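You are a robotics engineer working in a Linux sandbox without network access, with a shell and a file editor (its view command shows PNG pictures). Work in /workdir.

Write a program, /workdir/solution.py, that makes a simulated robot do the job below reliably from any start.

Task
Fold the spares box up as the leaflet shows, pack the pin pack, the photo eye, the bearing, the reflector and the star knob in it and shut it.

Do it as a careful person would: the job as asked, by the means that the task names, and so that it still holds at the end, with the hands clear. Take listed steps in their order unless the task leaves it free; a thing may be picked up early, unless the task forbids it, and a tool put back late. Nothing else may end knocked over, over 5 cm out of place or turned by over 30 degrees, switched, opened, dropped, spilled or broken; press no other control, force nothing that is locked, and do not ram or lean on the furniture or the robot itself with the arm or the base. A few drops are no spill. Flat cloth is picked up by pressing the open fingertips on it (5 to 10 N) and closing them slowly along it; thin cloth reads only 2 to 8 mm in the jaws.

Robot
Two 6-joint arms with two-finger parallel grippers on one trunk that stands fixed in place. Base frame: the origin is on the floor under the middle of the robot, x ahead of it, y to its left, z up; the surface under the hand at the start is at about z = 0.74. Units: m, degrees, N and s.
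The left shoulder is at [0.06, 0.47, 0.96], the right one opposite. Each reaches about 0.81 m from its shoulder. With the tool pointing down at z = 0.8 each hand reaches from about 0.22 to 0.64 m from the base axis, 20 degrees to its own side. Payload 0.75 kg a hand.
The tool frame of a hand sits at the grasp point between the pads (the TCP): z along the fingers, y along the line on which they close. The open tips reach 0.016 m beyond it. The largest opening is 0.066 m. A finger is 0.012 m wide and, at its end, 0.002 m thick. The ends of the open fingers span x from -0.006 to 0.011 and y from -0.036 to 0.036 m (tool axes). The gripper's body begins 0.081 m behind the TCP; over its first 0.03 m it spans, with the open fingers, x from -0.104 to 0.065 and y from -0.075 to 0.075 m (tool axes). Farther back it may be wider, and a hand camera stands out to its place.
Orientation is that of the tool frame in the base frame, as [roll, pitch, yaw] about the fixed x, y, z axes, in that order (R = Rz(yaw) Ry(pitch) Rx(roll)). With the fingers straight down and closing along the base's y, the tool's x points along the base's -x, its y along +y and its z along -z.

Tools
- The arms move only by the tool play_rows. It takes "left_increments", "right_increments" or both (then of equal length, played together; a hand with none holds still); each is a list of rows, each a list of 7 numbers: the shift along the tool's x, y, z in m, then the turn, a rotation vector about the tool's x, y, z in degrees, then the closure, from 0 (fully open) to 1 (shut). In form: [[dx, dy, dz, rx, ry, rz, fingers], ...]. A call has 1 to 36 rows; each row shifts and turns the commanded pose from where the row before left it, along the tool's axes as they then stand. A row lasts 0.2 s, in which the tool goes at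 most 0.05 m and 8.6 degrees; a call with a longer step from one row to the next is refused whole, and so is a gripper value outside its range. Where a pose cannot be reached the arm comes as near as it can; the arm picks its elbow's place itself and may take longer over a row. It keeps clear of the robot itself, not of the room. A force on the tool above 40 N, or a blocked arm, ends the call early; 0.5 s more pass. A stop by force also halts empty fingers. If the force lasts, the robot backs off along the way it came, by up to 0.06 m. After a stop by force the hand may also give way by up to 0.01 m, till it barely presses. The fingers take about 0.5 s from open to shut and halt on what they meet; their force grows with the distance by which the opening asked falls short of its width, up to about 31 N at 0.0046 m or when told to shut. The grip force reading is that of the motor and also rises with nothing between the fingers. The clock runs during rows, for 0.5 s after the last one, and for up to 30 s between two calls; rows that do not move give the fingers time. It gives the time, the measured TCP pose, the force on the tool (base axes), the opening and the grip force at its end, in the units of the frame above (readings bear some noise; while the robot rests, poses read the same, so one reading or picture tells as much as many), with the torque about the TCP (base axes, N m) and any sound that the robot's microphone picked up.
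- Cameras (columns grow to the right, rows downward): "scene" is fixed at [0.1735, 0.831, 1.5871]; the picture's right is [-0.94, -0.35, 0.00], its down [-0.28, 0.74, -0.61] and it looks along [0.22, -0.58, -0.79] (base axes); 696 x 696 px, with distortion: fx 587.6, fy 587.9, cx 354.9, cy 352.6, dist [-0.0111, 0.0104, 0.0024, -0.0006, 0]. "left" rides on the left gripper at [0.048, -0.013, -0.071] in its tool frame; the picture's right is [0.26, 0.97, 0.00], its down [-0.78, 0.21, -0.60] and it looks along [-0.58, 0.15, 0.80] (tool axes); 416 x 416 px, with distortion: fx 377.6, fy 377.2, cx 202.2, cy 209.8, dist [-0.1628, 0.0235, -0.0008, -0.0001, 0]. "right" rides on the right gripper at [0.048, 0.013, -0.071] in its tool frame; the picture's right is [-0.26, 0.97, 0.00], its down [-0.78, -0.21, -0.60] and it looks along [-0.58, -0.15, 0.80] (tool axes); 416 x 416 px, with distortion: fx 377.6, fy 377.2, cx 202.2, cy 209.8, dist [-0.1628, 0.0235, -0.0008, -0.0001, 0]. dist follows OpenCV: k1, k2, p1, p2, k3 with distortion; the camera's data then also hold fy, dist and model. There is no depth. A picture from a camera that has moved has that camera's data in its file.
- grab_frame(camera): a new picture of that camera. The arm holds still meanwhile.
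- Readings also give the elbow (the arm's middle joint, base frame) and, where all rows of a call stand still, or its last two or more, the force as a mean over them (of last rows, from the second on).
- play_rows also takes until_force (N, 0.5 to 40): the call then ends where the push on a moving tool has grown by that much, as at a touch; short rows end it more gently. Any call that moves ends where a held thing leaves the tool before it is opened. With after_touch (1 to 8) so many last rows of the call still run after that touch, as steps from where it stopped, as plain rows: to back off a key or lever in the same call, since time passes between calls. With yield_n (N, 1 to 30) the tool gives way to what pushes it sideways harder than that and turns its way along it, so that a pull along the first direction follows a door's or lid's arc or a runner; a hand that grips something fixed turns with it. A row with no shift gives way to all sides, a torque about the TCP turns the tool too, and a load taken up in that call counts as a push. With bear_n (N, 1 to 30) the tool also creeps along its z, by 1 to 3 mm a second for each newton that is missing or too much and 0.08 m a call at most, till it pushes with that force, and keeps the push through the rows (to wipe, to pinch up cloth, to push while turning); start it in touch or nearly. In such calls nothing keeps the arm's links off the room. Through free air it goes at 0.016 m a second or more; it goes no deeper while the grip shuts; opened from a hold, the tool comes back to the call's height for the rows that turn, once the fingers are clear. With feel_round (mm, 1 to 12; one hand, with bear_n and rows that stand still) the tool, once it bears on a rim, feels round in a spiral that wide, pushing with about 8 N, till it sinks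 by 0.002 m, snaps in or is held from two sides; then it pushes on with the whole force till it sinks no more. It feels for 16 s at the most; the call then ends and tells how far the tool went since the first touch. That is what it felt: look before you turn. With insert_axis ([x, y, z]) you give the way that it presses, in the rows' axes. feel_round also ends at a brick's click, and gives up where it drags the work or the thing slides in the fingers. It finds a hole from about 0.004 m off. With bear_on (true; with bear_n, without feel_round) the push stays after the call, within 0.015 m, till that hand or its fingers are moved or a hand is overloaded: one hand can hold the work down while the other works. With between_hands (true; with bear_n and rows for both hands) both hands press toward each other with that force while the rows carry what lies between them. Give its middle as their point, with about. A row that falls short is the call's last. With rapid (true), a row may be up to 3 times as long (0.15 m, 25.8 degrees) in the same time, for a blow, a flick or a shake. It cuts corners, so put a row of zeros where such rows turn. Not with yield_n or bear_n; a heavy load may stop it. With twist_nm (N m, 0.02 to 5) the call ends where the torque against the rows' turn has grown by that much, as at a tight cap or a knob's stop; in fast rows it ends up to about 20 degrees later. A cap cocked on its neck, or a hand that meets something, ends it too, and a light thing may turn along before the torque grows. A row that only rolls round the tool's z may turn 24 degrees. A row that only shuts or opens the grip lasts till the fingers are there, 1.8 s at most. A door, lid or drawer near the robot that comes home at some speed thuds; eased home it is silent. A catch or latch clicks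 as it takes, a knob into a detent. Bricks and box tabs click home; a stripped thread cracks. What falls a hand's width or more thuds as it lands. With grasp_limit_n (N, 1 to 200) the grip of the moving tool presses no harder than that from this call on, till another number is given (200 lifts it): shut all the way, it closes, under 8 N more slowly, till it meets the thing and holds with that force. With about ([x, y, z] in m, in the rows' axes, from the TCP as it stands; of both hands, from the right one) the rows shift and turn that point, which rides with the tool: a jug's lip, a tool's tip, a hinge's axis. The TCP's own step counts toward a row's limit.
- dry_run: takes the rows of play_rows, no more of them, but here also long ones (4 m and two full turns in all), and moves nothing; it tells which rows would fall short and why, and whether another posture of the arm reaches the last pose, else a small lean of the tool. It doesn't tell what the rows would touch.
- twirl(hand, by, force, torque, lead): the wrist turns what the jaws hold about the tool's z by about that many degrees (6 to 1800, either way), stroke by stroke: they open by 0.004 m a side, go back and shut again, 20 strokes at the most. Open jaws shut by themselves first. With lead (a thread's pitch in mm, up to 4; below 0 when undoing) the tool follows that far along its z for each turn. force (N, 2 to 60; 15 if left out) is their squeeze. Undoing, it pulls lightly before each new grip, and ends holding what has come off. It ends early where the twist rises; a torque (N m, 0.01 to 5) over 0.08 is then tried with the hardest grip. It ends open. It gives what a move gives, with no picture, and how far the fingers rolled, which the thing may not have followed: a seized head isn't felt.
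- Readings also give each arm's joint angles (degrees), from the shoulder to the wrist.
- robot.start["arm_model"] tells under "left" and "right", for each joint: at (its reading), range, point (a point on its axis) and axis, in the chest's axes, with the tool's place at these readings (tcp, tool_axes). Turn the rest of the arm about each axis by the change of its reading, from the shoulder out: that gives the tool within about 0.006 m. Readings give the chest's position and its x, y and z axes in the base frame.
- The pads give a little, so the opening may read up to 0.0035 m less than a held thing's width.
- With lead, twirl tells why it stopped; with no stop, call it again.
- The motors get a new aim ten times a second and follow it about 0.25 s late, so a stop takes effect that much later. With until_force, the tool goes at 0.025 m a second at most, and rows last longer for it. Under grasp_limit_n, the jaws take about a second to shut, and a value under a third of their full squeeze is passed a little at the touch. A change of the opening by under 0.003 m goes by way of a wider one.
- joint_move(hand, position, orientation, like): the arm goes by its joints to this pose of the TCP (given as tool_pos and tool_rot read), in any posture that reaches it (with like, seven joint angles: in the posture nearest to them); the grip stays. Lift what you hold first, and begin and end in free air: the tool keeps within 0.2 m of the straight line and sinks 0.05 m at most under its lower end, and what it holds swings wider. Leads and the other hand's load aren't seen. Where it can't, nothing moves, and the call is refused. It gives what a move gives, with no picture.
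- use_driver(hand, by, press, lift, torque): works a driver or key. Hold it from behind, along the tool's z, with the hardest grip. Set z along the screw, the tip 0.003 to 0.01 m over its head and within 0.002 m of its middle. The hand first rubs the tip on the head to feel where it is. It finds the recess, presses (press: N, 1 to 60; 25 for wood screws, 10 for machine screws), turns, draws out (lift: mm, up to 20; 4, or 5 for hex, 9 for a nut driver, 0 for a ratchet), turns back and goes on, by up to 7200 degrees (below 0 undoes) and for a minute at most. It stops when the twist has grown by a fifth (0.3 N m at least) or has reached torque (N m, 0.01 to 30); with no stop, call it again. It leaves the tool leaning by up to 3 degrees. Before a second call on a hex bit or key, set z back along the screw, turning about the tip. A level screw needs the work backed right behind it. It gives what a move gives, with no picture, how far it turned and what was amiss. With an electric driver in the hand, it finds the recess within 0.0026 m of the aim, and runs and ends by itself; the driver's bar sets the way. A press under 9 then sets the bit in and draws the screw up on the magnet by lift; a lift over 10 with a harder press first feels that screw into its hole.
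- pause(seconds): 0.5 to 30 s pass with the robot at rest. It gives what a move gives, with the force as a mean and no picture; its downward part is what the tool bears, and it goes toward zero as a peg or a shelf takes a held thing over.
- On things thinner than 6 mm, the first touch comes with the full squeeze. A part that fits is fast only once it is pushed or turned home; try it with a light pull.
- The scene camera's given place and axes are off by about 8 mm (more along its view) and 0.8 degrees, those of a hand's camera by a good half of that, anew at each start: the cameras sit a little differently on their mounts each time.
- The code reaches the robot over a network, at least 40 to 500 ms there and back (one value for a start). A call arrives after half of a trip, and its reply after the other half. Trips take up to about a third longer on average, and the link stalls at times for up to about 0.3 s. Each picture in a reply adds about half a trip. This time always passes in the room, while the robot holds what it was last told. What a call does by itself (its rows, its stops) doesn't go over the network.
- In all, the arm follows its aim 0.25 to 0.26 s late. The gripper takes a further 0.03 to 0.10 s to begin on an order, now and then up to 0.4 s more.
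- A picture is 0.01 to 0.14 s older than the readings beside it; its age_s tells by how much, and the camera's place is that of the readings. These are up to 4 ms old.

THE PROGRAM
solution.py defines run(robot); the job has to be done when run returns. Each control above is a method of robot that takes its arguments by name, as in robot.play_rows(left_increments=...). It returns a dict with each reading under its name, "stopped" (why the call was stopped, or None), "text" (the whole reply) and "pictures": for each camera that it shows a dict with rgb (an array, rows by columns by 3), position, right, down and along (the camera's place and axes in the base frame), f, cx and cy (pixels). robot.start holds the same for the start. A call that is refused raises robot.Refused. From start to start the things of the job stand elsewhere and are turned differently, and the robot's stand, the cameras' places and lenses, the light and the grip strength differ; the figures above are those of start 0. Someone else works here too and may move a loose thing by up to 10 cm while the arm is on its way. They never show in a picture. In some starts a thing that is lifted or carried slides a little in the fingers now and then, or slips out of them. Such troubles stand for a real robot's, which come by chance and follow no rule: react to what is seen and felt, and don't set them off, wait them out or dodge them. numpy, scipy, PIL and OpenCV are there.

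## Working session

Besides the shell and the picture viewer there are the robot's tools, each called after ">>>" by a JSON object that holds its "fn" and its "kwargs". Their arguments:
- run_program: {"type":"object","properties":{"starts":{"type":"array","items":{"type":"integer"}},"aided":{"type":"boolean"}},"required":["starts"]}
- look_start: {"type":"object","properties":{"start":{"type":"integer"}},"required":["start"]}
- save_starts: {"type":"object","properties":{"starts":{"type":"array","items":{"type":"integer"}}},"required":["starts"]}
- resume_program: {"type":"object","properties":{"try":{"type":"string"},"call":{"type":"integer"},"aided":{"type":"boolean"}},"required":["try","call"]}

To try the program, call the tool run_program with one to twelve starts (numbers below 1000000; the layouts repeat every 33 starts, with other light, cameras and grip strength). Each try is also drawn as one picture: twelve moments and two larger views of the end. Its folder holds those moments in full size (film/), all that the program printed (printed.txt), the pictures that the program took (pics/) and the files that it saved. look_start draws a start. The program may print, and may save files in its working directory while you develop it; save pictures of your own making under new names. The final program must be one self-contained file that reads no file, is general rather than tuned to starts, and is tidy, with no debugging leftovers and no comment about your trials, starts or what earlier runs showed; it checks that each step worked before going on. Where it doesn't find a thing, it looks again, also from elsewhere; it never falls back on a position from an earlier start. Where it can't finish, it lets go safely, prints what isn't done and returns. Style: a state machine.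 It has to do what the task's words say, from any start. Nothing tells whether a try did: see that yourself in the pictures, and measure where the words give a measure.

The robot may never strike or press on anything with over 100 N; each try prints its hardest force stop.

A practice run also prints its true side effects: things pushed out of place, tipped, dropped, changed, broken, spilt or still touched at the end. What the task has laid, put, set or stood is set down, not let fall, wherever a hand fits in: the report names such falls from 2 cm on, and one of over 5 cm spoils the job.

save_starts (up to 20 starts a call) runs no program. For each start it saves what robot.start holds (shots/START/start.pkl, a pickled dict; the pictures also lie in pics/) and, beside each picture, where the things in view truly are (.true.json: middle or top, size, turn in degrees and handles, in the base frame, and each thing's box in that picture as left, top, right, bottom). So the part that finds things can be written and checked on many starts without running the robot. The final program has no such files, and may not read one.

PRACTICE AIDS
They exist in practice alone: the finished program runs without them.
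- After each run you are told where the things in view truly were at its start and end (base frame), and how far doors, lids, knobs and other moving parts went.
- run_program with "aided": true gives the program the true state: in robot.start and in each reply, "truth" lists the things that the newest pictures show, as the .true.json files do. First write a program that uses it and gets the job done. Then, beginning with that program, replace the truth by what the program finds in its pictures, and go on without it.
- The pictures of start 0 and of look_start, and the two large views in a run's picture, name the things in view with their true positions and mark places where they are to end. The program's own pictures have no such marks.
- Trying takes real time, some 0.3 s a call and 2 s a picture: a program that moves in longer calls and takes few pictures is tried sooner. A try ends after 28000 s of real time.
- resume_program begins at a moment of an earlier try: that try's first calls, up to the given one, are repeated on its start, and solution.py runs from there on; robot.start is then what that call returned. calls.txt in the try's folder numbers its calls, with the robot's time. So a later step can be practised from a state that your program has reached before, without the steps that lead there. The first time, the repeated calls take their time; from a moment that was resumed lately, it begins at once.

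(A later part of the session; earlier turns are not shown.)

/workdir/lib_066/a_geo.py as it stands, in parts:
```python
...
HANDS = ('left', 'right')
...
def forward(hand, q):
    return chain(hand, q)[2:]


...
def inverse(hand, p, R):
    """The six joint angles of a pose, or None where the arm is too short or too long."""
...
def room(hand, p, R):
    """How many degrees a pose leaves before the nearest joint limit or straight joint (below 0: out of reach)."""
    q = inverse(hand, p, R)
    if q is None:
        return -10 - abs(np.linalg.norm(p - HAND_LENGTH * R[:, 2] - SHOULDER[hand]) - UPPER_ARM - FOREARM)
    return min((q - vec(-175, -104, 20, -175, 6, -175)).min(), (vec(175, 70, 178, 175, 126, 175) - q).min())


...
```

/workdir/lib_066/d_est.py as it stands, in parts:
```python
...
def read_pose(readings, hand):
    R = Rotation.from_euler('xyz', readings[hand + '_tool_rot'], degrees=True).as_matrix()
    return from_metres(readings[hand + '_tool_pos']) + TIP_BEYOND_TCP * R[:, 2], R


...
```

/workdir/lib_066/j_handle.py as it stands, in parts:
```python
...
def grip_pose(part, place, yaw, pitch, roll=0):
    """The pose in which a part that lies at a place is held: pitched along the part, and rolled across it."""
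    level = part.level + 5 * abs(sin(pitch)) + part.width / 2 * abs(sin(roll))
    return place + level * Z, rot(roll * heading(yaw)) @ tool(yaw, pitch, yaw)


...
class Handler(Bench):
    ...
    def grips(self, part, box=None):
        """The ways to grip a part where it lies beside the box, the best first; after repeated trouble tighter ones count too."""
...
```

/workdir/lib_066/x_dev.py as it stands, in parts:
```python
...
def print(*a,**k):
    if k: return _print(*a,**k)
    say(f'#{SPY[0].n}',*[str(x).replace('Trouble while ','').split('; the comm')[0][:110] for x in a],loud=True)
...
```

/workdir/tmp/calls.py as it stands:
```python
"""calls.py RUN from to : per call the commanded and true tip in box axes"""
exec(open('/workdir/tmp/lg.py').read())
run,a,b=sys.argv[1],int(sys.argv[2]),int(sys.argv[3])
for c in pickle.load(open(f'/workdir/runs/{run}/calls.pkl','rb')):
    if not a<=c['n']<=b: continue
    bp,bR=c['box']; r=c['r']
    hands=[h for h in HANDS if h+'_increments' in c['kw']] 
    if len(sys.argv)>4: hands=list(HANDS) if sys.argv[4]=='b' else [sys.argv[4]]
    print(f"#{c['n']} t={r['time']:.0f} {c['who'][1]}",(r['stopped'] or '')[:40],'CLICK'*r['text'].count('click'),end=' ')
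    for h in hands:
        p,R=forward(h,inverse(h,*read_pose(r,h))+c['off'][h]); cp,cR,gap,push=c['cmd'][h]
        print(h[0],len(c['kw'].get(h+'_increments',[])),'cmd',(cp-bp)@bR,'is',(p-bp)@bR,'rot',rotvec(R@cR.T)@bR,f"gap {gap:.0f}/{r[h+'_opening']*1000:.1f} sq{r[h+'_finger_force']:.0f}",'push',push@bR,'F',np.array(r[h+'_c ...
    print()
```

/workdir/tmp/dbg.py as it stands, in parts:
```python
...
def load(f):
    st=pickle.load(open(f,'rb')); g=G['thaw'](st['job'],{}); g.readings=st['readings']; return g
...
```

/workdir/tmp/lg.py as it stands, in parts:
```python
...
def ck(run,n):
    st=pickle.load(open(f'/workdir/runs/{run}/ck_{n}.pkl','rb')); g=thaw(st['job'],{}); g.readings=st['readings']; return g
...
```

```bash
cd /workdir && sed -n '/lift_front/,$p' runs/066_start29/log.txt | cut -c1-170 | head -50; python tmp/calls.py 066_start29 344 386 right | cut -c1-200
```

```text
#322 t=741 [1007s cpu 34] lift_front
 #322 work inner 0 along0 pitch0 at [397.4  -5.7] 1
  #326 look r 72/3 err[-2.8  2.7] 0.7  
  #328 look r 68/6 err[-3.4  3.7] 0.7  
  #342 look r+s 621/51 err[-1.3  3.3] 0.6  ->inner=7
 #342 work inner 6 along0 pitch0 at [398.3  -5.3] 1
  #344 look r 68/7 err[-2.3  3.9] 0.6  
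   MSG#349 stopped in row 3 (right hand): the held thing left the tool; the commanded pose is now the measured one
  #353 look r+s 611/63 err[-1.7  3.1] 0.5  ->inner=29
#353 t=808 [1085s cpu 36] roll_front
  #358 look l+s 548/35 err[-1.5  3. ] 0.6  
 #360 roll
  #362 look r 53/11 err[-2.2  4.4] 0.1  
  #379 look r+s 608/66 err[-1.9  3.5] 0.6 top=13(0) inner=30(45) side-=85(89) ->front=48 ->top=13 ->inner=30
 #379 roll
  #381 look r 32/12 err[-2.6  4.1] 0.5 top=12(0) inner=31(45) side-=85(89) 
#385 rolling the front wall in: the inner wall does not go down
#385 t=900 [1199s cpu 40] recover
  #393 look s 502/34 err[-2.4  3.6] 0.4 front=43(49) top=22(2) inner=43(59) ->front=43 ->top=22 ->inner=43
  WRONG top 22->2
  WRONG inner 43->59
#393 t=926 [1227s cpu 41] roll_front
  #397 look l+s 457/69 err[-2.5  3.3] 0.3 front=42(49) inner=44(59) side-=85(89) 
  WRONG inner 44->59
 #399 roll
  #401 poor fit 22/14
  #401 look r 22/14 err[-2.9  3.4] 0.3 front=42(49) top=21(2) inner=45(59) side-=85(89) 
  WRONG top 21->2
#405 rolling the front wall in: the inner wall does not go down
#405 t=965 [1270s cpu 42] recover
  #413 look s 501/32 err[-2.3  3.8] 0.6 front=43(50) top=22(1) inner=43(59) ->front=43 ->top=22 ->inner=43
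  WRONG top 22->1
  WRONG inner 43->59
#413 Not done: rolling the front wall in, folding in the back ears, creasing the wings and the flap, raising the ba
END #413 t=991 real 1297s cpu 44s roll_front {'survey': 1, 'calibrate': 2, 'make_room': 1, 'fold_sides': 17, 'clear_stand': 5, 'fold_front_ears': 5, 'lift_front': 3, 'rol
#345 t=792 work   r 1 cmd [   0.  -144.4    5.5] is [   0.3 -144.1    5.7] rot [ 0.1 -0.1 -0.1] gap 66/65.6 sq0 push [0. 0. 0.] F [1.2 1.1 2.7] T [-1.  1. -1.] | 
#346 t=794 work   r 6 cmd [   0.  -144.4    2.5] is [  -0.8 -144.9    1.1] rot [ 0.1 -0.1 -0.3] gap 66/65.8 sq0 push [ -0.  -0. -20.] F [ 2.9  2.7 16.7] T [6. 2. 1.] | 
#347 t=796 stroke   r 3 cmd [   0.  -143.1    2.5] is [  -1.2 -143.8    1. ] rot [ 0.2 -0.1 -0.4] gap 48/62.0 sq9 push [ -0.  -0. -20.] F [-1.2 -1.3 16.3] T [ 6. -1. -1.] | 
#348 t=801 stroke   r 16 cmd [   0.  -132.3   21.9] is [  -0.5 -134.7   18.4] rot [ 0.3  0.3 -0.4] gap 48/50.0 sq8 push [ -0.   3. -20.] F [ 0.6 -6.2 19.8] T [-2.  1. -1.] | 
#349 t=803 unpin stopped in row 3 (right hand): the held   r 3 cmd [  -0.  -131.8   19.7] is [  -0.2 -133.6   18.3] rot [-0.1  0.3 -0.3] gap 48/47.0 sq0 push [ 0.  0. -9.] F [-6.3 -9.2  1.4] T [2. 0. 
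#350 t=804 unpin   r 1 cmd [  -0.  -131.8   19.7] is [   0.  -132.9   16.8] rot [0.1 0.1 0. ] gap 48/46.2 sq0 push [ 0.  0. -9.] F [-0.9 -3.5  8.2] T [2. 0. 0.] | 
#351 t=808 unpin   r 17 cmd [  -0.  -146.2   75. ] is [  -0.1 -147.6   73.6] rot [-0.3  0.2  0. ] gap 66/66.0 sq0 push [0. 0. 0.] F [-0.4  0.2 -4.2] T [ 1.  0. -1.] | 
#354 t=814 travel   r 11 cmd [-161.9 -282.8  225.5] is [-163.9 -282.5  223.4] rot [ 0.   0.1 -0.1] gap 66/66.0 sq0 push [0. 0. 0.] F [4.5 2.8 0.1] T [ 1. -0. -1.] | 
#355 t=823 travel   r 0 cmd [-163.9 -282.5  223.4] is [-164.9 -282.8  223.4] rot [-0.1  0.   0.3] gap 66/66.0 sq0 push [0. 0. 0.] F [ 2.7  2.1 -0.1] T [ 1. -0. -1.] | 
#356 t=827 travel   r 0 cmd [-163.9 -282.5  223.4] is [-165.1 -282.9  223.4] rot [-0.1  0.   0.4] gap 66/66.0 sq0 push [0. 0. 0.] F [ 2.2  1.9 -0.6] T [ 1.  0. -1.] | 
#359 t=832 hold   r 0 cmd [-163.5 -282.7  223.3] is [-164.9 -283.2  223.3] rot [-0.1  0.   0.4] gap 66/66.0 sq0 push [0. 0. 0.] F [ 1.1  1.8 -0.1] T [ 1. -0. -1.] | 
#360 t=834 hold   r 0 cmd [-163.5 -282.7  223.3] is [-165.  -283.2  223.3] rot [-0.1  0.   0.4] gap 66/66.0 sq0 push [0. 0. 0.] F [ 2.4  1.8 -0.5] T [ 0. -0. -1.] | 
#361 t=837 travel   r 11 cmd [   0.1 -182.9   63.3] is [   2.6 -180.7   66.4] rot [ 0.1 -0.4  0.6] gap 66/66.0 sq0 push [0. 0. 0.] F [1.2 1.3 3.7] T [-0.  1.  1.] | 
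#363 t=841 roll   r 9 cmd [  -0.  -183.     3.3] is [   0.2 -184.4    3.3] rot [-0.1 -0.1 -0.3] gap 0/0.0 sq23 push [0. 0. 0.] F [-6.1 -1.7  5. ] T [0. 1. 1.] | 
#364 t=846 roll   r 23 cmd [  0.  -81.7  78.5] is [  4.6 -87.3  76.8] rot [-0.4  0.1 -0.7] gap 0/0.0 sq23 push [0. 0. 0.] F [-6.3 -8.5  1.8] T [ 1. -1.  0.] | 
#365 t=850 roll   r 15 cmd [ -0. -79.  44.] is [  1.1 -80.4  41.2] rot [ 0.2  0.5 -0.8] gap 31/31.6 sq2 push [  0.   2. -12.] F [-0.8 -3.2 10.9] T [ 3. -0. -0.] | 
#366 t=852 roll   r 2 cmd [ -0.  -74.5  39.6] is [  0.8 -78.   38.9] rot [ 0.2  0.7 -0.8] gap 27/28.0 sq1 push [  0.  -0. -11.] F [-3.8 -4.1 12.1] T [ 3. -0.  0.] | 
#367 t=854 roll   r 5 cmd [  0. -67.  25.] is [ -2.  -68.2  22.2] rot [-0.   0.7 -0.3] gap 40/39.8 sq0 push [-0. -0. -5.] F [-6.2 -7.1  5.3] T [2. 0. 1.] | 
#368 t=856 roll   r 5 cmd [ -0.  -66.5   7. ] is [ -0.8 -69.6   4.3] rot [-0.4  0.5 -0.1] gap 33/33.2 sq1 push [0. 0. 0.] F [-1.7 -2.6  2.9] T [2. 0. 1.] | 
#369 t=858 roll   r 2 cmd [  0.  -71.5   7. ] is [ -0.4 -75.5   2.9] rot [-0.5  0.6 -0.3] gap 19/19.4 sq1 push [0. 0. 0.] F [ 3.2  3.7 -5. ] T [ 2. -1. -0.] | 
#370 t=860 press_home   r 3 cmd [  0.  -71.5   7. ] is [  0.6 -78.3   6.4] rot [-0.8  0.6  0.1] gap 0/2.4 sq33 push [0. 0. 0.] F [ 4.8  4.2 -0.4] T [-2.  6.  3.] | 
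#371 t=861 press_home   r 4 cmd [  0. -74.   8.] is [  0.5 -78.2   6.5] rot [-0.8  0.6  0.1] gap 0/2.4 sq33 push [ 0. -0.  6.] F [-0.  -0.5 -9.5] T [-1.  1.  3.] | 
#372 t=864 press_home   r 7 cmd [  0. -74.   8.] is [  0.6 -78.3   6.3] rot [-0.5  0.7 -0.1] gap 0/2.4 sq33 push [ -0.   0. -12.] F [-0.1 -2.7 14.8] T [-1.  6.  1.] | 
#373 t=866 press_home   r 5 cmd [  0. -74.   8.] is [  0.7 -78.3   6.2] rot [-0.5  0.7 -0.4] gap 0/2.2 sq33 push [ -0.   0. -22.] F [ 1.5  0.1 24.7] T [-1.  6.  1.] | 
#374 t=868 press_home   r 4 cmd [  0. -74.   8.] is [  0.8 -78.1   6.1] rot [-0.3  0.7 -0.6] gap 0/2.2 sq33 push [ -0.   0. -28.] F [ 6.3  5.2 28.7] T [-1.  5.  0.] | 
#375 t=869 press_home   r 4 cmd [  0. -74.   8.] is [  0.8 -78.1   6. ] rot [-0.3  0.7 -0.6] gap 0/2.0 sq33 push [ -0.   0. -33.] F [ 0.6 -0.4 33.2] T [ 1.  4. -0.] | 
#376 t=874 press_home   r 18 cmd [ -0. -74.  85.] is [  2.6 -75.8  83.7] rot [-0.2  0.3 -0.2] gap 66/65.6 sq0 push [0. 0. 0.] F [ 0.9  0.6 -4.6] T [ 1. -1. -0.] | 
#377 t=878 travel   r 14 cmd [ -46.1 -151.8  125.6] is [ -47.9 -150.3  124.8] rot [ 0.   0.2 -0. ] gap 66/65.6 sq0 push [0. 0. 0.] F [ 6.7  8.1 -2.2] T [-0.  1. -1.] | 
#380 t=886 travel   r 20 cmd [  -0.1 -182.8   70.6] is [  -0.4 -182.8   72.4] rot [ 0.1 -0.3  0.1] gap 66/65.6 sq0 push [0. 0. 0.] F [1.5 1.4 3.7] T [0. 1. 0.] | 
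#382 t=890 roll   r 9 cmd [  -0.  -182.6   10.6] is [   1.9 -181.4    9.9] rot [ 0.1 -0.3 -0.1] gap 0/0.0 sq26 push [0. 0. 0.] F [-5.8 -2.3  4. ] T [0. 1. 0.] | 
#383 t=895 roll   r 20 cmd [ -0.  -83.   59.4] is [  0.2 -86.9  57.7] rot [-0.2  0.8 -0.1] gap 0/0.0 sq26 push [0. 0. 0.] F [-1.5 -2.5 -3.6] T [ 1. -1.  0.] | 
#384 t=898 roll   r 11 cmd [  0. -79.  44.] is [ -6.  -78.2  53. ] rot [0.5 0.7 0.2] gap 31/30.8 sq0 push [  0.   2. -12.] F [-11.3 -13.   25.8] T [-4.  1. -1.] | 
#385 t=900 roll   r 2 cmd [  0.  -74.5  39.6] is [ -5.5 -81.3  49.8] rot [-0.4  1.1 -0.2] gap 27/27.8 sq3 push [  0.   0. -11.] F [-17.1 -17.9  29.1] T [-4.  1. -2.] | 
#386 t=902 withdraw   r 6 cmd [  0.  -74.5  39.6] is [ -5.5 -72.   52. ] rot [-0.2  0.8  0.3] gap 40/41.2 sq2 push [0. 0. 0.] F [-8.7 -9.1 21.8] T [-9.  5. -0.] | 
```

```bash
cd /workdir && sed -n '/ pack$/,$p' runs/066_start49/log.txt | cut -c1-170 | head -70; python tmp/calls.py 066_start49 486 496 right | cut -c1-200;  python tmp/calls.py 066_start49 550 560 right | cut -c1-200
```

```text
#466 t=903 [1327s cpu 54] pack
 #466 stow pin pack [ 508. -294.] right [21.4 15.   0. ] 90 15
 #466 take pin pack [ 508. -294.] right [21.4 15.   0. ]
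   spot pin pack r True [ 511.1 -291.3] err [ 2.9 -0.7] 1 z11 tilt0
  #475 look r+s 230/44 err[ 4.3 -0. ] 0.0 back=47(43) lid=-0(5) back ear-=96(101) 
  #482 look r 118/45 err[ 2.5 -0.7] -0.1 back=47(43) lid=-0(4) back ear-=96(101) 
   spot pin pack r True [330.3 -16.6] err [ 2.7 -0.4] 1 z14 tilt0
 #482 stow photo eye [ 340. -252.] right [37.9  5.   0. ] 90 5
 #482 take photo eye [ 340. -252.] right [37.9  5.   0. ]
   spot photo eye r True [ 336.6 -251. ] err [-0.6 -4. ] -1 z10 tilt0
  #491 look r+s 267/35 err[ 3.5 -1.1] -0.2 back=47(43) lid=-1(4) back ear+=125(100) back ear-=96(101) wing-=80(97) 
  WRONG back ear+ 125->100
  WRONG wing- 80->97
#494 packing the parts: the photo eye has come down on something
#494 t=948 [1378s cpu 58] recover
  #503 look s 303/5 err[ 3.5 -2.1] -0.2 back=47(43) lid=-1(4) flap=43(48) back ear-=95(101) wing-=80(97) 
  WRONG wing- 80->97
   spot star knob s False [ 466. -378.] err [ 5. -1.]  z12 tilt0
#503 t=964 [1394s cpu 59] pack
 #503 stow photo eye [ 340.2 -245.5] right [39.  5.  0.] 90 5
 #503 take photo eye [ 340.2 -245.5] right [39.  5.  0.]
   spot photo eye r True [ 341.3 -246.4] err [-0.3 -3.6] 1 z10 tilt0
  #512 look r+s 255/38 err[ 3.6 -2.4] -0.2 back=47(43) lid=-1(4) back ear+=124(100) back ear-=95(101) wing-=80(97) 
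  WRONG back ear+ 124->100
  WRONG wing- 80->97
  #519 look r 78/52 err[ 3.1 -1.6] 0.2 back=48(43) lid=-1(4) back ear+=124(100) back ear-=95(101) 
  WRONG back ear+ 124->100
   spot photo eye r True [369.7 -32.4] err [ 3.3 -6.6] 0 z13 tilt0
 #519 stow bearing [ 476.1 -212.6] right [31.7 15.   0. ] 90 15
 #519 take bearing [ 476.1 -212.6] right [31.7 15.   0. ]
   spot bearing r True [ 476.7 -213. ] err [4.3 0. ]  z8 tilt0
  #528 look r+s 289/61 err[ 3.6 -2. ] 0.3 back=47(43) lid=-1(4) flap=42(48) back ear+=124(100) back ear-=95(101) wing-=78(97) 
  WRONG back ear+ 124->100
  WRONG wing- 78->97
  #535 look r 104/36 err[ 2.9 -1.4] 0.2 back=47(43) lid=-1(4) back ear+=123(100) back ear-=95(101) wing-=78(97) 
  WRONG back ear+ 123->100
  WRONG wing- 78->97
   spot bearing r True [421.4 -40.8] err [ 4.6 -1.2]  z11 tilt0
 #535 stow reflector [ 398.2 -309.6] right [26.  5.  0.] 90 15
 #535 take reflector [ 398.2 -309.6] right [26.  5.  0.]
   spot reflector r True [ 399.2 -307.3] err [ 3.8 -0.7] 1 z8 tilt0
  #544 look r+s 250/89 err[ 3.2 -1.6] 0.4 back=47(43) lid=-1(4) back ear+=123(100) back ear-=94(101) wing-=80(97) 
  WRONG back ear+ 123->100
  WRONG wing- 80->97
  #551 look r 82/32 err[ 3.5 -1.2] 0.0 back=47(42) lid=-1(4) back ear+=123(100) back ear-=94(101) wing-=80(97) 
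  WRONG back ear+ 123->100
  WRONG wing- 80->97
   spot reflector r True [421.8  17.6] err [ 3.2 -1.6] 0 z11 tilt0
 #551 stow star knob [ 466. -378.] right [12.8 15.   0. ] 90 15
 #551 take star knob [ 466. -378.] right [12.8 15.   0. ]
   spot star knob r True [ 465.5 -378.7] err [ 5.5 -0.3]  z12 tilt0
   MSG#557 stopped in row 3 (right hand): the held thing left the tool; the commanded pose is now the measured one
#557 packing the parts: stopped in row 3 (right hand): the held thing left the tool
#557 t=1051 [1496s cpu 65] recover
  #561 look s 290/28 err[ 4.3 -2.1] 0.2 back=47(42) lid=-1(4) flap=41(48) front ear+=85(90) back ear-=94(101) wing-=81(97) 
  WRONG wing- 81->97
#561 t=1059 [1504s cpu 66] pack
#565 packing the parts: there is no way to move the star knob
#565 t=1065 [1512s cpu 67] recover
  #567 look s 263/22 err[ 4.1 -2.7] 0.2 lid=-1(4) flap=41(48) front ear+=85(90) back ear-=95(101) wing-=81(97) 
  WRONG wing- 81->97
   spot star knob s False [478.3 -63.2] err [  -7.3 -314.8]  z12 tilt0
#567 t=1069 [1517s cpu 68] pack
 #567 stow star knob [478.3 -63.2] right [44.2 15.   0. ] 90 15
 #567 take star knob [478.3 -63.2] right [44.2 15.   0. ]
   spot star knob r True [483.  -40.3] err [ -12.  -337.7]  z12 tilt0
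#572 packing the parts: the star knob is not rightly in the fingers
#572 t=1080 [1531s cpu 68] recover
  #576 look s 335/141 err[4.1 0.3] -0.2 wing-=81(97) 
  WRONG wing- 81->97
#486 t=935 take   r 5 cmd [ -41.3 -238.6    6.3] is [ -41.4 -237.4    6.4] rot [-0.  -0.1  0.2] gap 54/54.2 sq0 push [0. 0. 0.] F [1.4 0.5 3.6] T [-1.  1.  1.] | 
#487 t=937 take   r 4 cmd [ -41.3 -238.6    6.3] is [ -42.3 -237.3    5.5] rot [-0.2 -0.3  0. ] gap 0/29.3 sq19 push [0. 0. 0.] F [3.6 0.7 2.6] T [1. 1. 0.] | 
#488 t=938 take   r 3 cmd [ -41.3 -238.6   28.3] is [ -43.1 -236.9   27.4] rot [-0.1 -0.1  0.3] gap 0/30.0 sq0 push [0. 0. 0.] F [-0.8 -1.1 -5.7] T [ 1. -1.  0.] | 
#489 t=942 travel   r 12 cmd [ -6.  -22.   69.4] is [ -7.2 -23.8  67.6] rot [-0.2  0.6 -0.2] gap 0/29.3 sq19 push [0. 0. 0.] F [-7.4 -9.4 -0.1] T [ 0. -1. -1.] | 
#492 t=944 stow   r 1 cmd [ -5.9 -22.   61.4] is [ -4.  -23.2  62.4] rot [ 0.1 -0.2  0.1] gap 0/29.3 sq20 push [0. 0. 0.] F [1.1 1.8 2.5] T [-0.  1. -1.] | 
#493 t=946 set_down   r 5 cmd [ -6.  -22.   21.4] is [ -6.  -20.7  22.7] rot [-0.  -0.3  0.2] gap 0/29.3 sq19 push [0. 0. 0.] F [ 2.1 -0.3  2.6] T [-1. -0.  0.] | 
#494 t=948 set_down   r 6 cmd [ -6.  -22.    7.9] is [ -5.3 -19.3  16.7] rot [ 0.8 -0.1 -0. ] gap 0/29.3 sq20 push [0. 0. 0.] F [-3.7 -5.3 10.8] T [-2.  3. -0.] | 
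#495 t=951 travel   r 13 cmd [ -40.6 -238.9   31.3] is [ -41.  -240.7   32.5] rot [ 0.2  0.2 -0.5] gap 0/29.3 sq19 push [0. 0. 0.] F [1.  0.8 2.6] T [-1.  1.  1.] | 
#496 t=952 set_down   r 2 cmd [ -40.6 -238.9   18.3] is [ -42.  -238.1   17.1] rot [-0.2 -0.   0.1] gap 0/29.3 sq19 push [0. 0. 0.] F [-3.2 -2.9  2.6] T [-1.  1. -0.] | 
#550 t=1038 travel   r 6 cmd [ 43.  -21.   99.3] is [ 43.5 -21.8  99.1] rot [ 0.3  0.1 -0.3] gap 66/65.9 sq0 push [0. 0. 0.] F [11.2 12.4 -1.7] T [-1.  1. -1.] | 
#552 t=1043 travel   r 21 cmd [  33.4 -376.4   57.5] is [  33.3 -376.7   62.2] rot [-0.1 -0.2 -0.3] gap 66/65.9 sq0 push [0. 0. 0.] F [1.7 1.2 3.4] T [-1.  1. -0.] | 
#554 t=1045 take   r 3 cmd [  79.7 -367.3   40.2] is [  78.7 -364.9   39.4] rot [0.4 0.  0.4] gap 60/60.1 sq0 push [0. 0. 0.] F [-7.4 -0.9  1.4] T [ 0. -1. -1.] | 
#555 t=1047 take   r 6 cmd [  79.7 -367.3    6.2] is [  80.6 -366.8    5.1] rot [-0.1 -0.1  0. ] gap 60/60.1 sq0 push [0. 0. 0.] F [-0.7  1.2  3.1] T [-1.  1. -0.] | 
#556 t=1049 take   r 4 cmd [  79.7 -367.3    6.2] is [  79.6 -367.5    3.4] rot [-0.2  0.3  0. ] gap 0/36.7 sq19 push [0. 0. 0.] F [-1.9 -0.3  3.1] T [-0.  1. -0.] | 
#557 t=1051 take stopped in row 3 (right hand): the held   r 3 cmd [  79.7 -367.3   28.2] is [  80.2 -367.9   28. ] rot [-0.2  0.3 -0.3] gap 0/1.2 sq0 push [0. 0. 0.] F [-1.1 -0.5  0.4] T [ 0. -1.  0.
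#558 t=1053 withdraw   r 4 cmd [  80.2 -367.9   28. ] is [  80.7 -367.8   28.1] rot [ 0.  -0.1 -0. ] gap 13/12.9 sq0 push [0. 0. 0.] F [-1.6  0.6  0.5] T [-0. -1.  0.] | 
#559 t=1054 withdraw   r 6 cmd [  71.5 -369.9  106.8] is [  69.9 -369.5  103.9] rot [ 0.1  0.5 -0.2] gap 13/12.9 sq0 push [0. 0. 0.] F [-0.9  0.4 -5.2] T [ 0. -1.  1.] | 
#560 t=1059 travel   r 17 cmd [-193.5 -228.9  224.9] is [-195.6 -231.   222.8] rot [-0.4 -0.4  0.2] gap 66/65.9 sq0 push [0. 0. 0.] F [3.3 4.1 0.4] T [1. 0. 0.] | 
```

View /workdir/runs/066_start49/film.png

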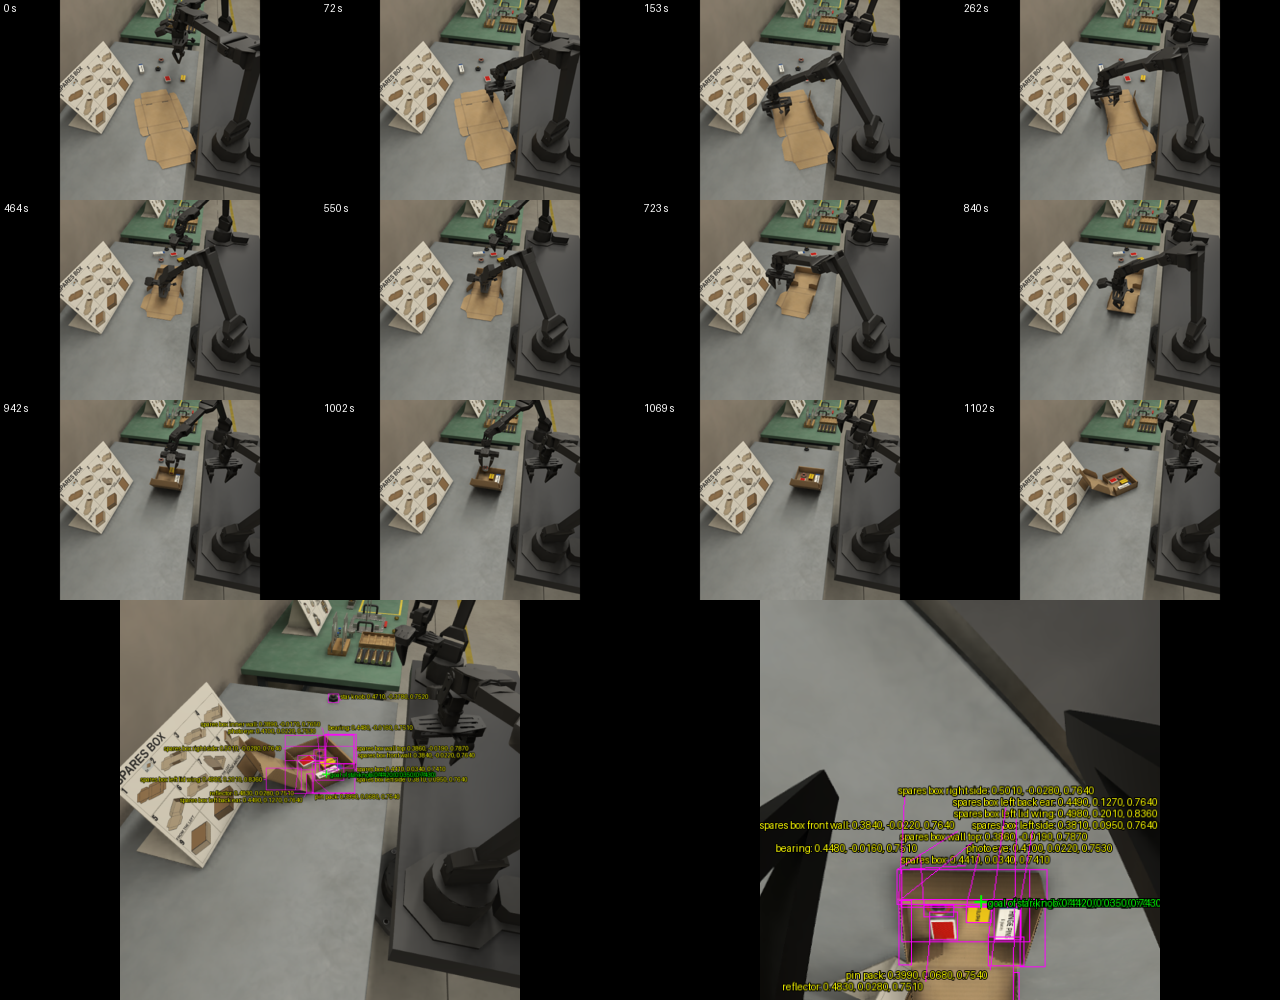

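```bash
cd /workdir && grep -B4 -A1 -E "come down|rightly|slipped|came down|cannot reach" runs/066_start{33,34,25,29,32,48,30}/log.txt | grep -v "look" | cut -c10-190 | head -90; python tmp/calls.py 066_start34 160 171 | cut -c1-200
```

```text
start33/log.txt- #159 take photo eye [299.3   6.5] right [127.  15.   0.]
start33/log.txt-   spot photo eye r True [299.7   4.8] err [1.3 3.2] 0 z10 tilt0
start33/log.txt- #170 take reflector [548.8  74.3] left [343.  24.   0.]
start33/log.txt-   spot reflector l True [555.1  76.8] err [-0.1 -4.8] 0 z8 tilt0
start33/log.txt:#176 making room for the folded box: the reflector is not rightly in the fingers
start33/log.txt-#176 t=420 [587s cpu 24] recover

start33/log.txt-   spot reflector s False [555.1  76.8] err [-12.1 -72.8] -3 z8 tilt0
start33/log.txt-#180 t=430 [600s cpu 26] clear_stand
start33/log.txt- #180 take reflector [538.5   7.7] left [343.  24. -12.]
start33/log.txt-   spot reflector l True [543.8   8.7] err [-0.8 -4.7] 1 z8 tilt0
start33/log.txt:#189 making room for the folded box: the reflector has come down on something
start33/log.txt-#189 t=455 [627s cpu 27] recover

start33/log.txt- #539 stow reflector [572. 592.] left [13.4 15.   0. ] -90 5
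start33/log.txt- #539 take reflector [572. 592.] left [13.4 15.   0. ]
start33/log.txt-   spot reflector l True [570.2 591.4] err [ 2.8 -0.4] 0 z8 tilt0
start33/log.txt:#552 packing the parts: the reflector has come down on something
start33/log.txt-#552 t=1290 [1634s cpu 71] recover

start34/log.txt- #149 take bearing [391.8  85.8] right [59.2 24.   0. ]
start34/log.txt-   spot bearing r True [391.5  88. ] err [1.5 2. ]  z8 tilt0
start34/log.txt- #161 take reflector [548.7  54.9] right [ 58.  40. -12.]
start34/log.txt-   spot reflector r True [551.3  57.5] err [-1.3  4.5] 2 z8 tilt0
start34/log.txt:#170 making room for the folded box: the reflector has come down on something
start34/log.txt-#170 t=343 [538s cpu 20] recover

start34/log.txt- #179 take reflector [549.7  55.7] right [58. 40.  0.]
start34/log.txt-   spot reflector r True [551.9  61.6] err [0.1 0.4] 1 z8 tilt0
start34/log.txt- #181 take reflector [551.9  61.6] right [ 58.  40. -12.]
start34/log.txt-   spot reflector r True [552.4  57.4] err [-0.4  4.6] 1 z8 tilt0
start34/log.txt:#190 making room for the folded box: the reflector has come down on something
start34/log.txt-#190 t=385 [586s cpu 22] recover
start34/log.txt-#199 t=404 [607s cpu 23] clear_stand
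start34/log.txt- #199 take reflector [554.2  56.3] right [ 64.  40. -12.]
start34/log.txt-   spot reflector r True [554.9  58.7] err [1.1 4.3] 0 z8 tilt0
start34/log.txt:#208 making room for the folded box: the reflector has come down on something
start34/log.txt-#208 t=423 [628s cpu 24] recover

start25/log.txt-  WRONG back ear- -15->-34
start25/log.txt-#173 t=326 [513s cpu 27] clear_stand
start25/log.txt- #173 take photo eye [429.3  30. ] right [ 8. 24.  0.]
start25/log.txt-   spot photo eye r True [428.5  34.2] err [ 9.5 -7.2] 0 z10 tilt0
start25/log.txt:#179 making room for the folded box: the photo eye is not rightly in the fingers
start25/log.txt-#179 t=343 [528s cpu 28] recover

start29/log.txt-  WRONG front ear+ -9->-25
start29/log.txt-#231 t=496 [741s cpu 24] clear_stand
start29/log.txt- #231 take photo eye [464.7  68.3] right [ 2. 15. 20.]
start29/log.txt-   spot photo eye r True [462.3  69.7] err [-6.3  4.3] -2 z10 tilt0
start29/log.txt:#238 making room for the folded box: the photo eye is not rightly in the fingers
start29/log.txt-#238 t=524 [766s cpu 24] recover

start32/log.txt-   spot reflector r True [416.9   9.2] err [ 1.1 -2.2] -1 z11 tilt0
start32/log.txt- #637 stow star knob [ 468. -224.] right [31.1 15.   0. ] 90 15
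start32/log.txt- #637 take star knob [ 468. -224.] right [31.1 15.   0. ]
start32/log.txt-   spot star knob r True [ 468.1 -223.1] err [-0.1 -4.9]  z12 tilt0
start32/log.txt:#642 packing the parts: the star knob is not rightly in the fingers
start32/log.txt-#642 t=1258 [1672s cpu 74] recover

start48/log.txt-#19 t=59 [69s cpu 5] make_room
start48/log.txt- #19 take bearing [346.1  -2.2] right [58.6 15.   0. ]
start48/log.txt-   spot bearing r True [345.3  -2.2] err [5.7 5.2]  z8 tilt0
start48/log.txt:#25 moving the parts out of the way: the bearing has slipped
start48/log.txt-#25 t=73 [86s cpu 6] recover

start30/log.txt- #201 take bearing [381.1 -57.2] right [52.1 15.   0. ]
start30/log.txt-   spot bearing r True [384.3 -56.3] err [14.7 -1.7]  z8 tilt0
start30/log.txt- #213 take reflector [518.3  66.3] right [25. 33. 12.]
start30/log.txt-   spot reflector r True [522.3  70.8] err [11.7 -1.8] 0 z8 tilt0
start30/log.txt:#217 making room for the folded box: the fingers came down on the reflector
start30/log.txt-#217 t=438 [664s cpu 40] recover

start30/log.txt-   spot star knob s True [461.2 -43. ] err [15.8  1. ]  z12 tilt0
start30/log.txt-#229 t=466 [691s cpu 42] clear_stand
start30/log.txt- #229 take reflector [518.1  66.5] right [25. 33. 12.]
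start30/log.txt-   spot reflector r True [522.4  71.3] err [11.6 -2.3] 1 z8 tilt0
start30/log.txt:#232 making room for the folded box: the right hand cannot reach [522.  71.  11.]
start30/log.txt-#232 t=474 [702s cpu 43] recover
#160 t=325 set_down   r 7 cmd [-310.9 -446.4   36.2] is [-308.9 -447.5   38.6] rot [ 0.6 -0.1 -0.2] gap 48/48.2 sq0 push [0. 0. 0.] F [ 4.  -0.6 -5.8] T [-1. -1.  0.] | 
#161 t=326 set_down   r 2 cmd [-311.  -446.4   74.1] is [-310.5 -448.    74.5] rot [ 0.5 -0.3 -0.1] gap 48/48.2 sq0 push [0. 0. 0.] F [ 0.2  0.5 -6.2] T [-1. -1.  0.] | 
#162 t=329 travel   r 10 cmd [-182.1 -308.3   37.1] is [-184.  -304.5   36.8] rot [-0.   0.3 -0.3] gap 66/66.0 sq0 push [0. 0. 0.] F [-12.7  -0.4   3.3] T [-0.  1. -0.] | 
#164 t=331 take   r 4 cmd [-113.6 -300.4   45.5] is [-112.2 -302.4   44.7] rot [0.  0.1 0.6] gap 60/60.0 sq0 push [0. 0. 0.] F [-19.5  -1.2   3. ] T [ 0. -0.  0.] | 
#165 t=333 take   r 6 cmd [-113.6 -300.3   11.5] is [-110.7 -303.2   15. ] rot [ 0.2 -0.6 -0.8] gap 60/60.0 sq0 push [0. 0. 0.] F [-13.2  -0.9   4.4] T [-0.  0. -0.] | 
#166 t=335 take   r 4 cmd [-113.6 -300.3   11.5] is [-110.6 -302.8   14. ] rot [-0.2 -0.5 -0.9] gap 0/36.2 sq22 push [0. 0. 0.] F [-2.4 -0.7  2.1] T [-0.  1.  0.] | 
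#167 t=336 take   r 3 cmd [-113.6 -300.3   33.5] is [-113.3 -300.6   33.5] rot [ 0.1  0.1 -0.5] gap 0/36.2 sq20 push [0. 0. 0.] F [21.3  2.2 -6.6] T [ 0. -2. -0.] | 
#168 t=339 travel   r 11 cmd [-221.6 -438.3   31.6] is [-222.3 -443.5   39.2] rot [-0.  -0.3 -0.5] gap 0/36.2 sq21 push [0. 0. 0.] F [ 2.9 -0.9  2.5] T [-0.  1.  1.] | 
#169 t=341 set_down   r 3 cmd [-221.6 -438.3   18.6] is [-219.3 -435.6   20.8] rot [ 0.  -0.4  0.3] gap 0/36.2 sq21 push [0. 0. 0.] F [-13.3   1.    5.5] T [0. 1. 0.] | 
#170 t=343 set_down   r 7 cmd [-221.6 -438.3    5.1] is [-216.7 -436.1   13.8] rot [-0.2 -0.8  0.3] gap 0/35.9 sq20 push [0. 0. 0.] F [-4.6  2.5  9.9] T [-0.  3. -1.] | 
#171 t=346 travel   r 13 cmd [-113.6 -300.3   36.5] is [-114.2 -295.2   32. ] rot [-0.   0.7  0.4] gap 0/35.7 sq20 push [0. 0. 0.] F [-19.1  -1.9   2.5] T [-0.  2. -1.] | 
```

```bash
cd /workdir && cat > /tmp/d1.py <<'EOF'
exec(open('/workdir/tmp/lg.py').read())
for run,a,b in (('066_start20',181,192),('066_start20',203,208),('066_start30',213,232),('066_start34',161,170)):
  print(run)
  for c in pickle.load(open(f'/workdir/runs/{run}/calls.pkl','rb')):
    if a<=c['n']<=b and 'right_increments' in c['kw'] and c['who'][1] in('take','withdraw') :
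        r=c['r']; h='right'; q=inverse(h,*read_pose(r,h)); p,R=forward(h,q+c['off'][h]); cp,cR,gap,push=c['cmd'][h]
        print(c['n'],c['who'][1],'q',q,'off',c['off'][h],'cmd',cp,'is',p,'room %.1f'%room(h,cp,cR),'F',r[h+'_contact_force'],(r['stopped'] or '')[:30])
g=ck('066_start20',181); g.stuck=0
for gr in g.grips(g.parts[4])[:8]:
    p,R=grip_pose(g.parts[4],g.parts[4].p,*gr[2:]); print(np.array([gr[0],*gr[2:]]),gr.hand,room(gr.hand,p,R),inverse(gr.hand,p,R))
EOF
python /tmp/d1.py
```

```text
066_start20
184 take q [43.1 65.6 34.3  2.4 53.9 -4.6] off [ 0.5  0.4 -0.4 -2.6  2.7  5. ] cmd [554.6  -0.   41. ] is [553.5  -1.9  38.1] room 3.9 F [-12.9, -13.5, 1.6] 
185 withdraw q [43.2 66.8 31.8  2.1 54.9 -4.5] off [ 0.5  0.4 -0.4 -2.6  2.7  5. ] cmd [553.5  -1.9  38.1] is [555.2   1.3  38.8] room 4.0 F [6.0, 5.5, -0.3] 
186 withdraw q [43.2 54.6 41.2  2.3 57.5 -4.4] off [ 0.5  0.4 -0.4 -2.6  2.7  5. ] cmd [543.2 -11.5 115.2] is [542.4 -10.2 115.9] room 14.5 F [1.7, 0.6, -4.9] 
191 take q [43.3 65.8 34.1  2.4 53.8 -5.2] off [ 0.5  0.4 -0.4 -2.6  2.7  5. ] cmd [554.2  -0.1  41. ] is [551.5   0.8  37.2] room 4.1 F [-12.8, -11.7, 1.1] 
192 take q [42.9 67.6 31.2  2.6 52.7 -5.6] off [ 0.5  0.4 -0.4 -2.6  2.7  5. ] cmd [554.2  -0.1   7. ] is [561.8   5.1  37.2] room 0.3 F [9.2, 8.8, -1.3] stopped in row 5 (right hand):
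066_start20
206 take q [43.4 66.2 33.3  2.2 54.2 -5. ] off [ 0.5  0.4 -0.4 -2.6  2.7  5. ] cmd [554.3  -0.2  41. ] is [552.1   1.5  37.4] room 4.1 F [-11.6, -11.8, 1.2] 
207 take q [42.9 67.7 32.4  2.6 51.3 -5.6] off [ 0.5  0.4 -0.4 -2.6  2.7  5. ] cmd [554.3  -0.2   7. ] is [561.9   4.6  30.5] room 0.3 F [-13.2, -11.5, 9.0] 
208 withdraw q [42.9 67.7 32.9  2.5 50.6 -5.6] off [ 0.5  0.4 -0.4 -2.6  2.7  5. ] cmd [554.3  -0.2   7. ] is [561.9   4.5  27.4] room 0.3 F [10.4, 9.8, -2.2] stopped in row 3 (right hand):
066_start30
216 take q [ 52.1  65.4  37.1 -10.5  38.9  37. ] off [-1.1  0.5 -0.2  1.9  4.2 -1. ] cmd [522.3  70.8  45.5] is [525.2  69.4  43.6] room 4.6 F [-10.7, -14.6, 1.6] 
217 take q [ 52.3  67.3  36.2 -11.   35.9  38.1] off [-1.1  0.5 -0.2  1.9  4.2 -1. ] cmd [522.3  70.8  11.5] is [527.2  77.3  33.1] room 0.9 F [-9.9, -13.7, 8.5] 
218 withdraw q [ 52.4  67.4  36.  -11.8  36.   38.7] off [-1.1  0.5 -0.2  1.9  4.2 -1. ] cmd [522.3  70.8  11.5] is [528.6  76.6  34.1] room 0.9 F [-14.9, -21.1, 10.0] 
219 withdraw q [ 52.7  54.6  50.1 -11.1  36.5  38. ] off [-1.1  0.5 -0.2  1.9  4.2 -1. ] cmd [507.1  57.8  85.2] is [507.7  58.5  88.3] room 14.6 F [1.1, 0.5, -5.1] 
224 take q [ 52.6  65.   38.1 -11.9  38.9  39.3] off [-1.1  0.6 -0.3  1.9  4.2 -1. ] cmd [522.6  71.2  45.5] is [521.4  69.   41.8] room 4.2 F [-11.8, -14.9, 2.5] 
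225 take q [ 52.6  67.1  33.5 -12.1  38.9  39.5] off [-1.1  0.6 -0.3  1.9  4.2 -1. ] cmd [522.6  71.2  11.5] is [529.8  79.1  49.8] room 0.1 F [9.0, 10.3, -0.6] stopped in row 5 (right hand):
226 withdraw q [ 52.5  66.8  34.  -11.9  39.2  39.4] off [-1.1  0.6 -0.3  1.9  4.2 -1. ] cmd [529.8  79.1  49.8] is [528.4  77.2  48.9] room 2.3 F [-9.3, -11.6, 0.1] 
227 withdraw q [ 53.1  54.1  45.7 -12.1  40.2  39.8] off [-1.1  0.6 -0.3  1.9  4.2 -1. ] cmd [513.6  65.6 122.7] is [511.6  65.8 119. ] room 15.7 F [2.3, 1.3, -4.7] 
232 take q [ 52.4  66.   36.1 -10.7  40.1  38. ] off [-1.   0.6 -0.3  1.9  4.2 -1. ] cmd [522.4  71.3  45.5] is [521.7  70.9  41.6] room 4.3 F [-12.7, -16.0, 2.8] 
066_start34
164 take q [ 49.4  63.5  45.1  -7.4  27.6 -11.7] off [-2.  -0.2 -0.1  3.9  2.8 -1.5] cmd [551.3  57.5  46. ] is [553.7  57.1  45.1] room 7.3 F [-12.7, -14.9, 3.0] 
165 take q [49.5 67.  44.1 -8.8 24.4 -9.7] off [-2.  -0.2 -0.1  3.9  2.8 -1.5] cmd [551.3  57.5  12. ] is [555.3  57.6  15.4] room 3.3 F [-8.5, -10.1, 4.4] 
166 take q [49.6 67.2 43.9 -9.8 24.6 -8.9] off [-2.  -0.2 -0.1  3.9  2.8 -1.5] cmd [551.3  57.5  12. ] is [555.   57.9  14.4] room 3.3 F [-1.1, -2.2, 2.1] 
167 take q [ 49.7  64.5  45.3  -8.4  26.6 -10.1] off [-2.  -0.2 -0.1  3.9  2.8 -1.5] cmd [551.3  57.5  34. ] is [551.6  57.5  33.9] room 5.9 F [13.2, 16.9, -6.6] 
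[ 2.4 43.3 33.   0. ] right 9.361965201269655 [43.3 60.6 54.2  0.  32.1  0. ]
[  1.3 -43.7  33.    0. ] left 8.339651296434525 [43.7 61.7 52.1  0.  33.2 -0. ]
[-2.5 43.3 24.   0. ] right 1.5084945998418249 [43.3 68.5 35.   0.  52.5 -0. ]
[-2.7 73.3 40.   0. ] right 7.133177837145183 [ 36.3  62.9  52.8  39.6  37.4 -63.3]
[-2.7 13.3 40.   0. ] right 7.133177837145183 [ 50.4  62.9  52.8 -39.6  37.4  63.3]
[-3.5 73.3 33.   0. ] right 4.0121415685705415 [ 37.6  66.   43.2  26.2  46.1 -50. ]
[-3.5 13.3 33.   0. ] right 4.0121415685705415 [ 49.1  66.   43.2 -26.2  46.1  50. ]
[ -3.7 -13.7  40.    0. ] left 6.095175532170742 [ 50.7  63.9  50.6 -38.7  38.3  62.1]
```

```bash
cd /workdir && cat > /tmp/d2.py <<'EOF'
exec(open('/workdir/tmp/lg.py').read())
st=pickle.load(open('/workdir/shots/0/start.pkl','rb'))
for h in HANDS: print(h,[j['range'] for j in st['arm_model'][h]['joints']] if 'joints' in st['arm_model'][h] else st['arm_model'][h])
Q={h:[] for h in HANDS}
for d in sorted(glob.glob('/workdir/runs/06[2-9]*')):
    try: calls=pickle.load(open(d+'/calls.pkl','rb'))
    except Exception: continue
    for c in calls:
        for h in HANDS:
            if h+'_increments' in c['kw']:
                q=inverse(h,*read_pose(c['r'],h)); cq=inverse(h,*c['cmd'][h][:2])
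                if q is not None and cq is not None: Q[h].append(np.r_[q,cq-c['off'][h],c['r'][h+'_joint angles'][1], c['r'][h+'_elbow']])
for h in HANDS:
    A=np.array(Q[h]); print(h,len(A),'min',A[:,:6].min(0),'max',A[:,:6].max(0))
    for a in A[np.argsort(-A[:,7])[:22]]: print('  q',a[:3],'goal q2 %.1f'%a[7],'read %.1f'%a[12],'elbow',a[13:]*1000)
EOF
python /tmp/d2.py
```

```text
left {'at': [14.32, 3.56, 0.0, 103.53, -0.03, 74.04, 14.21], 'range': [[-175.0, 175.0], [-104.0, 70.0], [0.0, 0.0], [2.0, 178.0], [-175.0, 175.0], [-105.0, 126.0], [-175.0, 175.0]], 'point': [[0.06, 0.47, -0.048], [0.06, 0.47, 0.0], [0.06, 0.47, 0.0], [0.1357, 0.4507, 0.2957], [0.3209, 0.4034, 0.2369], [0.4135, 0.3798, 0.2075], [0.4115, 0.3803, 0.1028]], 'axis': [[0.0, 0.0, -1.0], [0.2473, 0.9689, 0.0], [0.0, 0.0, 0.0], [0.2473, 0.9689, 0.0], [-0.9261, 0.2364, 0.294], [0.2475, 0.9689, 0.0004], [0.0191, -0.0053, 0.9998]], 'slides': [False, False, False, False, False, False, False], 'tcp': [0.4098, 0.3808, 0.0078], 'tool_axes': [[-0.9998, 0.0011, 0.0183], [0.0012, 1.0, 0.0053], [-0.0183, 0.0053, -0.9998]]}
right {'at': [62.59, 29.57, 0.0, 50.57, 0.06, 101.07, 62.06], 'range': [[-175.0, 175.0], [-104.0, 70.0], [0.0, 0.0], [2.0, 178.0], [-175.0, 175.0], [-105.0, 126.0], [-175.0, 175.0]], 'point': [[0.06, -0.47, -0.0481], [0.06, -0.47, 0.0], [0.06, -0.47, 0.0], [0.152, -0.2926, 0.2315], [0.2427, -0.1177, 0.2658], [0.2881, -0.0302, 0.2829], [0.287, -0.0321, 0.1782]], 'axis': [[0.0, 0.0, 1.0], [-0.8877, 0.4604, 0.0], [0.0, 0.0, 0.0], [-0.8877, 0.4604, 0.0], [0.4536, 0.8746, 0.1713], [-0.8878, 0.4602, 0.0011], [-0.0106, -0.0182, -0.9998]], 'slides': [False, False, False, False, False, False, False], 'tcp': [0.286, -0.0339, 0.0832], 'tool_axes': [[-0.9999, -0.0085, 0.01], [-0.0087, 0.9998, -0.0181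], [-0.0098, -0.0182, -0.9998]]}
left 6948 min [-121.1  -26.8   33.5 -114.8   12.1 -119.2] max [ 92.5  66.5 157.5 127.1 102.3 157.8]
  q [32.2 65.8 43.1] goal q2 66.0 read 65.9 elbow [ 311.8  311.  1027.9]
  q [32.2 66.3 42.2] goal q2 66.0 read 66.3 elbow [ 312.8  311.  1026. ]
  q [34.4 66.3 37.9] goal q2 65.9 read 66.5 elbow [ 306.9  301.1 1024.9]
  q [34.4 66.5 37.2] goal q2 65.9 read 66.6 elbow [ 306.9  301.1 1024.9]
  q [50.8 64.8 39.1] goal q2 64.9 read 65.0 elbow [ 248.1  240.  1033. ]
  q [48.7 64.6 37.8] goal q2 64.7 read 64.7 elbow [ 255.8  246.9 1033.9]
  q [48.5 64.4 39.2] goal q2 64.5 read 64.6 elbow [ 256.   248.1 1034.9]
  q [34.4 63.7 38.1] goal q2 63.8 read 63.9 elbow [ 304.1  302.9 1039.1]
  q [50.7 63.5 38.4] goal q2 63.8 read 63.5 elbow [ 247.2  242.  1041. ]
  q [34.3 63.6 35.3] goal q2 63.7 read 63.8 elbow [ 304.   304.1 1039.2]
  q [32.3 63.6 43.6] goal q2 63.6 read 63.7 elbow [ 310.   311.8 1039.7]
  q [48.9 63.3 39.2] goal q2 63.5 read 63.4 elbow [ 254.1  248.2 1040.9]
  q [48.9 63.  39.3] goal q2 63.4 read 63.2 elbow [ 253.   247.9 1042. ]
  q [45.5 62.8 49.6] goal q2 63.1 read 62.9 elbow [ 266.   260.2 1044.1]
  q [45.5 62.8 49.8] goal q2 63.1 read 62.9 elbow [ 266.   260.2 1044.1]
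  q [28.3 62.9 44.5] goal q2 63.0 read 62.9 elbow [ 318.9  331.  1044.1]
  q [50.9 62.8 36.9] goal q2 62.2 read 62.9 elbow [ 245.   241.9 1043.1]
  q [32.  62.8 42.7] goal q2 62.2 read 62.9 elbow [ 309.1  313.9 1044.2]
  q [28.4 62.1 43.5] goal q2 61.9 read 62.2 elbow [ 318.1  331.  1047. ]
  q [48.5 62.6 37.4] goal q2 61.8 read 62.7 elbow [ 255.   250.  1045.1]
  q [43.2 61.9 48.6] goal q2 61.8 read 61.9 elbow [ 272.9  270.  1049.1]
  q [25.  61.4 47.1] goal q2 61.5 read 61.6 elbow [ 324.9  346.8 1051. ]
right 4316 min [ -60.3  -21.1   26.5  -53.2    8.4 -158.1] max [ 91.   70.1 140.4  81.9 108.2 167.5]
  q [52.6 67.1 33.5] goal q2 69.4 read 67.1 elbow [ 242.  -232.  1021.9]
  q [42.9 67.6 31.2] goal q2 69.3 read 67.6 elbow [ 280.1 -265.8 1018.9]
  q [32.5 70.1 30.8] goal q2 69.3 read 70.2 elbow [ 315.  -307.9 1004.9]
  q [32.6 69.4 31.7] goal q2 69.3 read 69.4 elbow [ 314.  -307.9 1009.9]
  q [42.9 67.7 32.4] goal q2 69.3 read 67.8 elbow [ 280.  -265.  1017.9]
  q [42.9 67.7 32.9] goal q2 69.3 read 67.8 elbow [ 280.  -265.  1017.9]
  q [52.6 67.2 34.2] goal q2 69.2 read 67.2 elbow [ 242.2 -232.  1021. ]
  q [43.4 67.7 32.6] goal q2 69.2 read 67.9 elbow [ 278.2 -263.9 1018.1]
  q [43.3 67.6 32. ] goal q2 69.2 read 67.7 elbow [ 278.1 -264.  1019. ]
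  q [52.4 67.4 36. ] goal q2 68.6 read 67.5 elbow [ 243.2 -233.  1019.9]
  q [52.3 67.3 36.2] goal q2 68.6 read 67.5 elbow [ 243.2 -233.  1019.9]
  q [32.3 68.9 26.5] goal q2 68.5 read 69.0 elbow [ 315.  -309.  1011.9]
  q [55.5 68.6 41.9] goal q2 68.4 read 68.7 elbow [ 231.  -222.1 1013. ]
  q [55.4 68.4 42.5] goal q2 68.4 read 68.4 elbow [ 230.8 -222.  1015. ]
  q [48.  68.5 41.4] goal q2 68.1 read 68.6 elbow [ 261.9 -245.9 1013.9]
  q [48.  68.5 41.3] goal q2 68.1 read 68.7 elbow [ 261. -246. 1014.]
  q [48.1 67.7 42.8] goal q2 68.0 read 67.7 elbow [ 260.9 -246.9 1019. ]
  q [32.4 68.5 27.3] goal q2 67.8 read 68.8 elbow [ 314.  -308.8 1013.1]
  q [42.9 67.6 33. ] goal q2 67.7 read 67.7 elbow [ 280.  -266.  1019.1]
  q [55.1 67.4 42.2] goal q2 67.7 read 67.5 elbow [ 231.9 -224.1 1020.1]
  q [42.9 67.5 31.6] goal q2 67.6 read 67.6 elbow [ 280.1 -265.8 1018.9]
  q [49.6 68.3 41.8] goal q2 67.4 read 68.3 elbow [ 255.1 -241.  1015. ]
```

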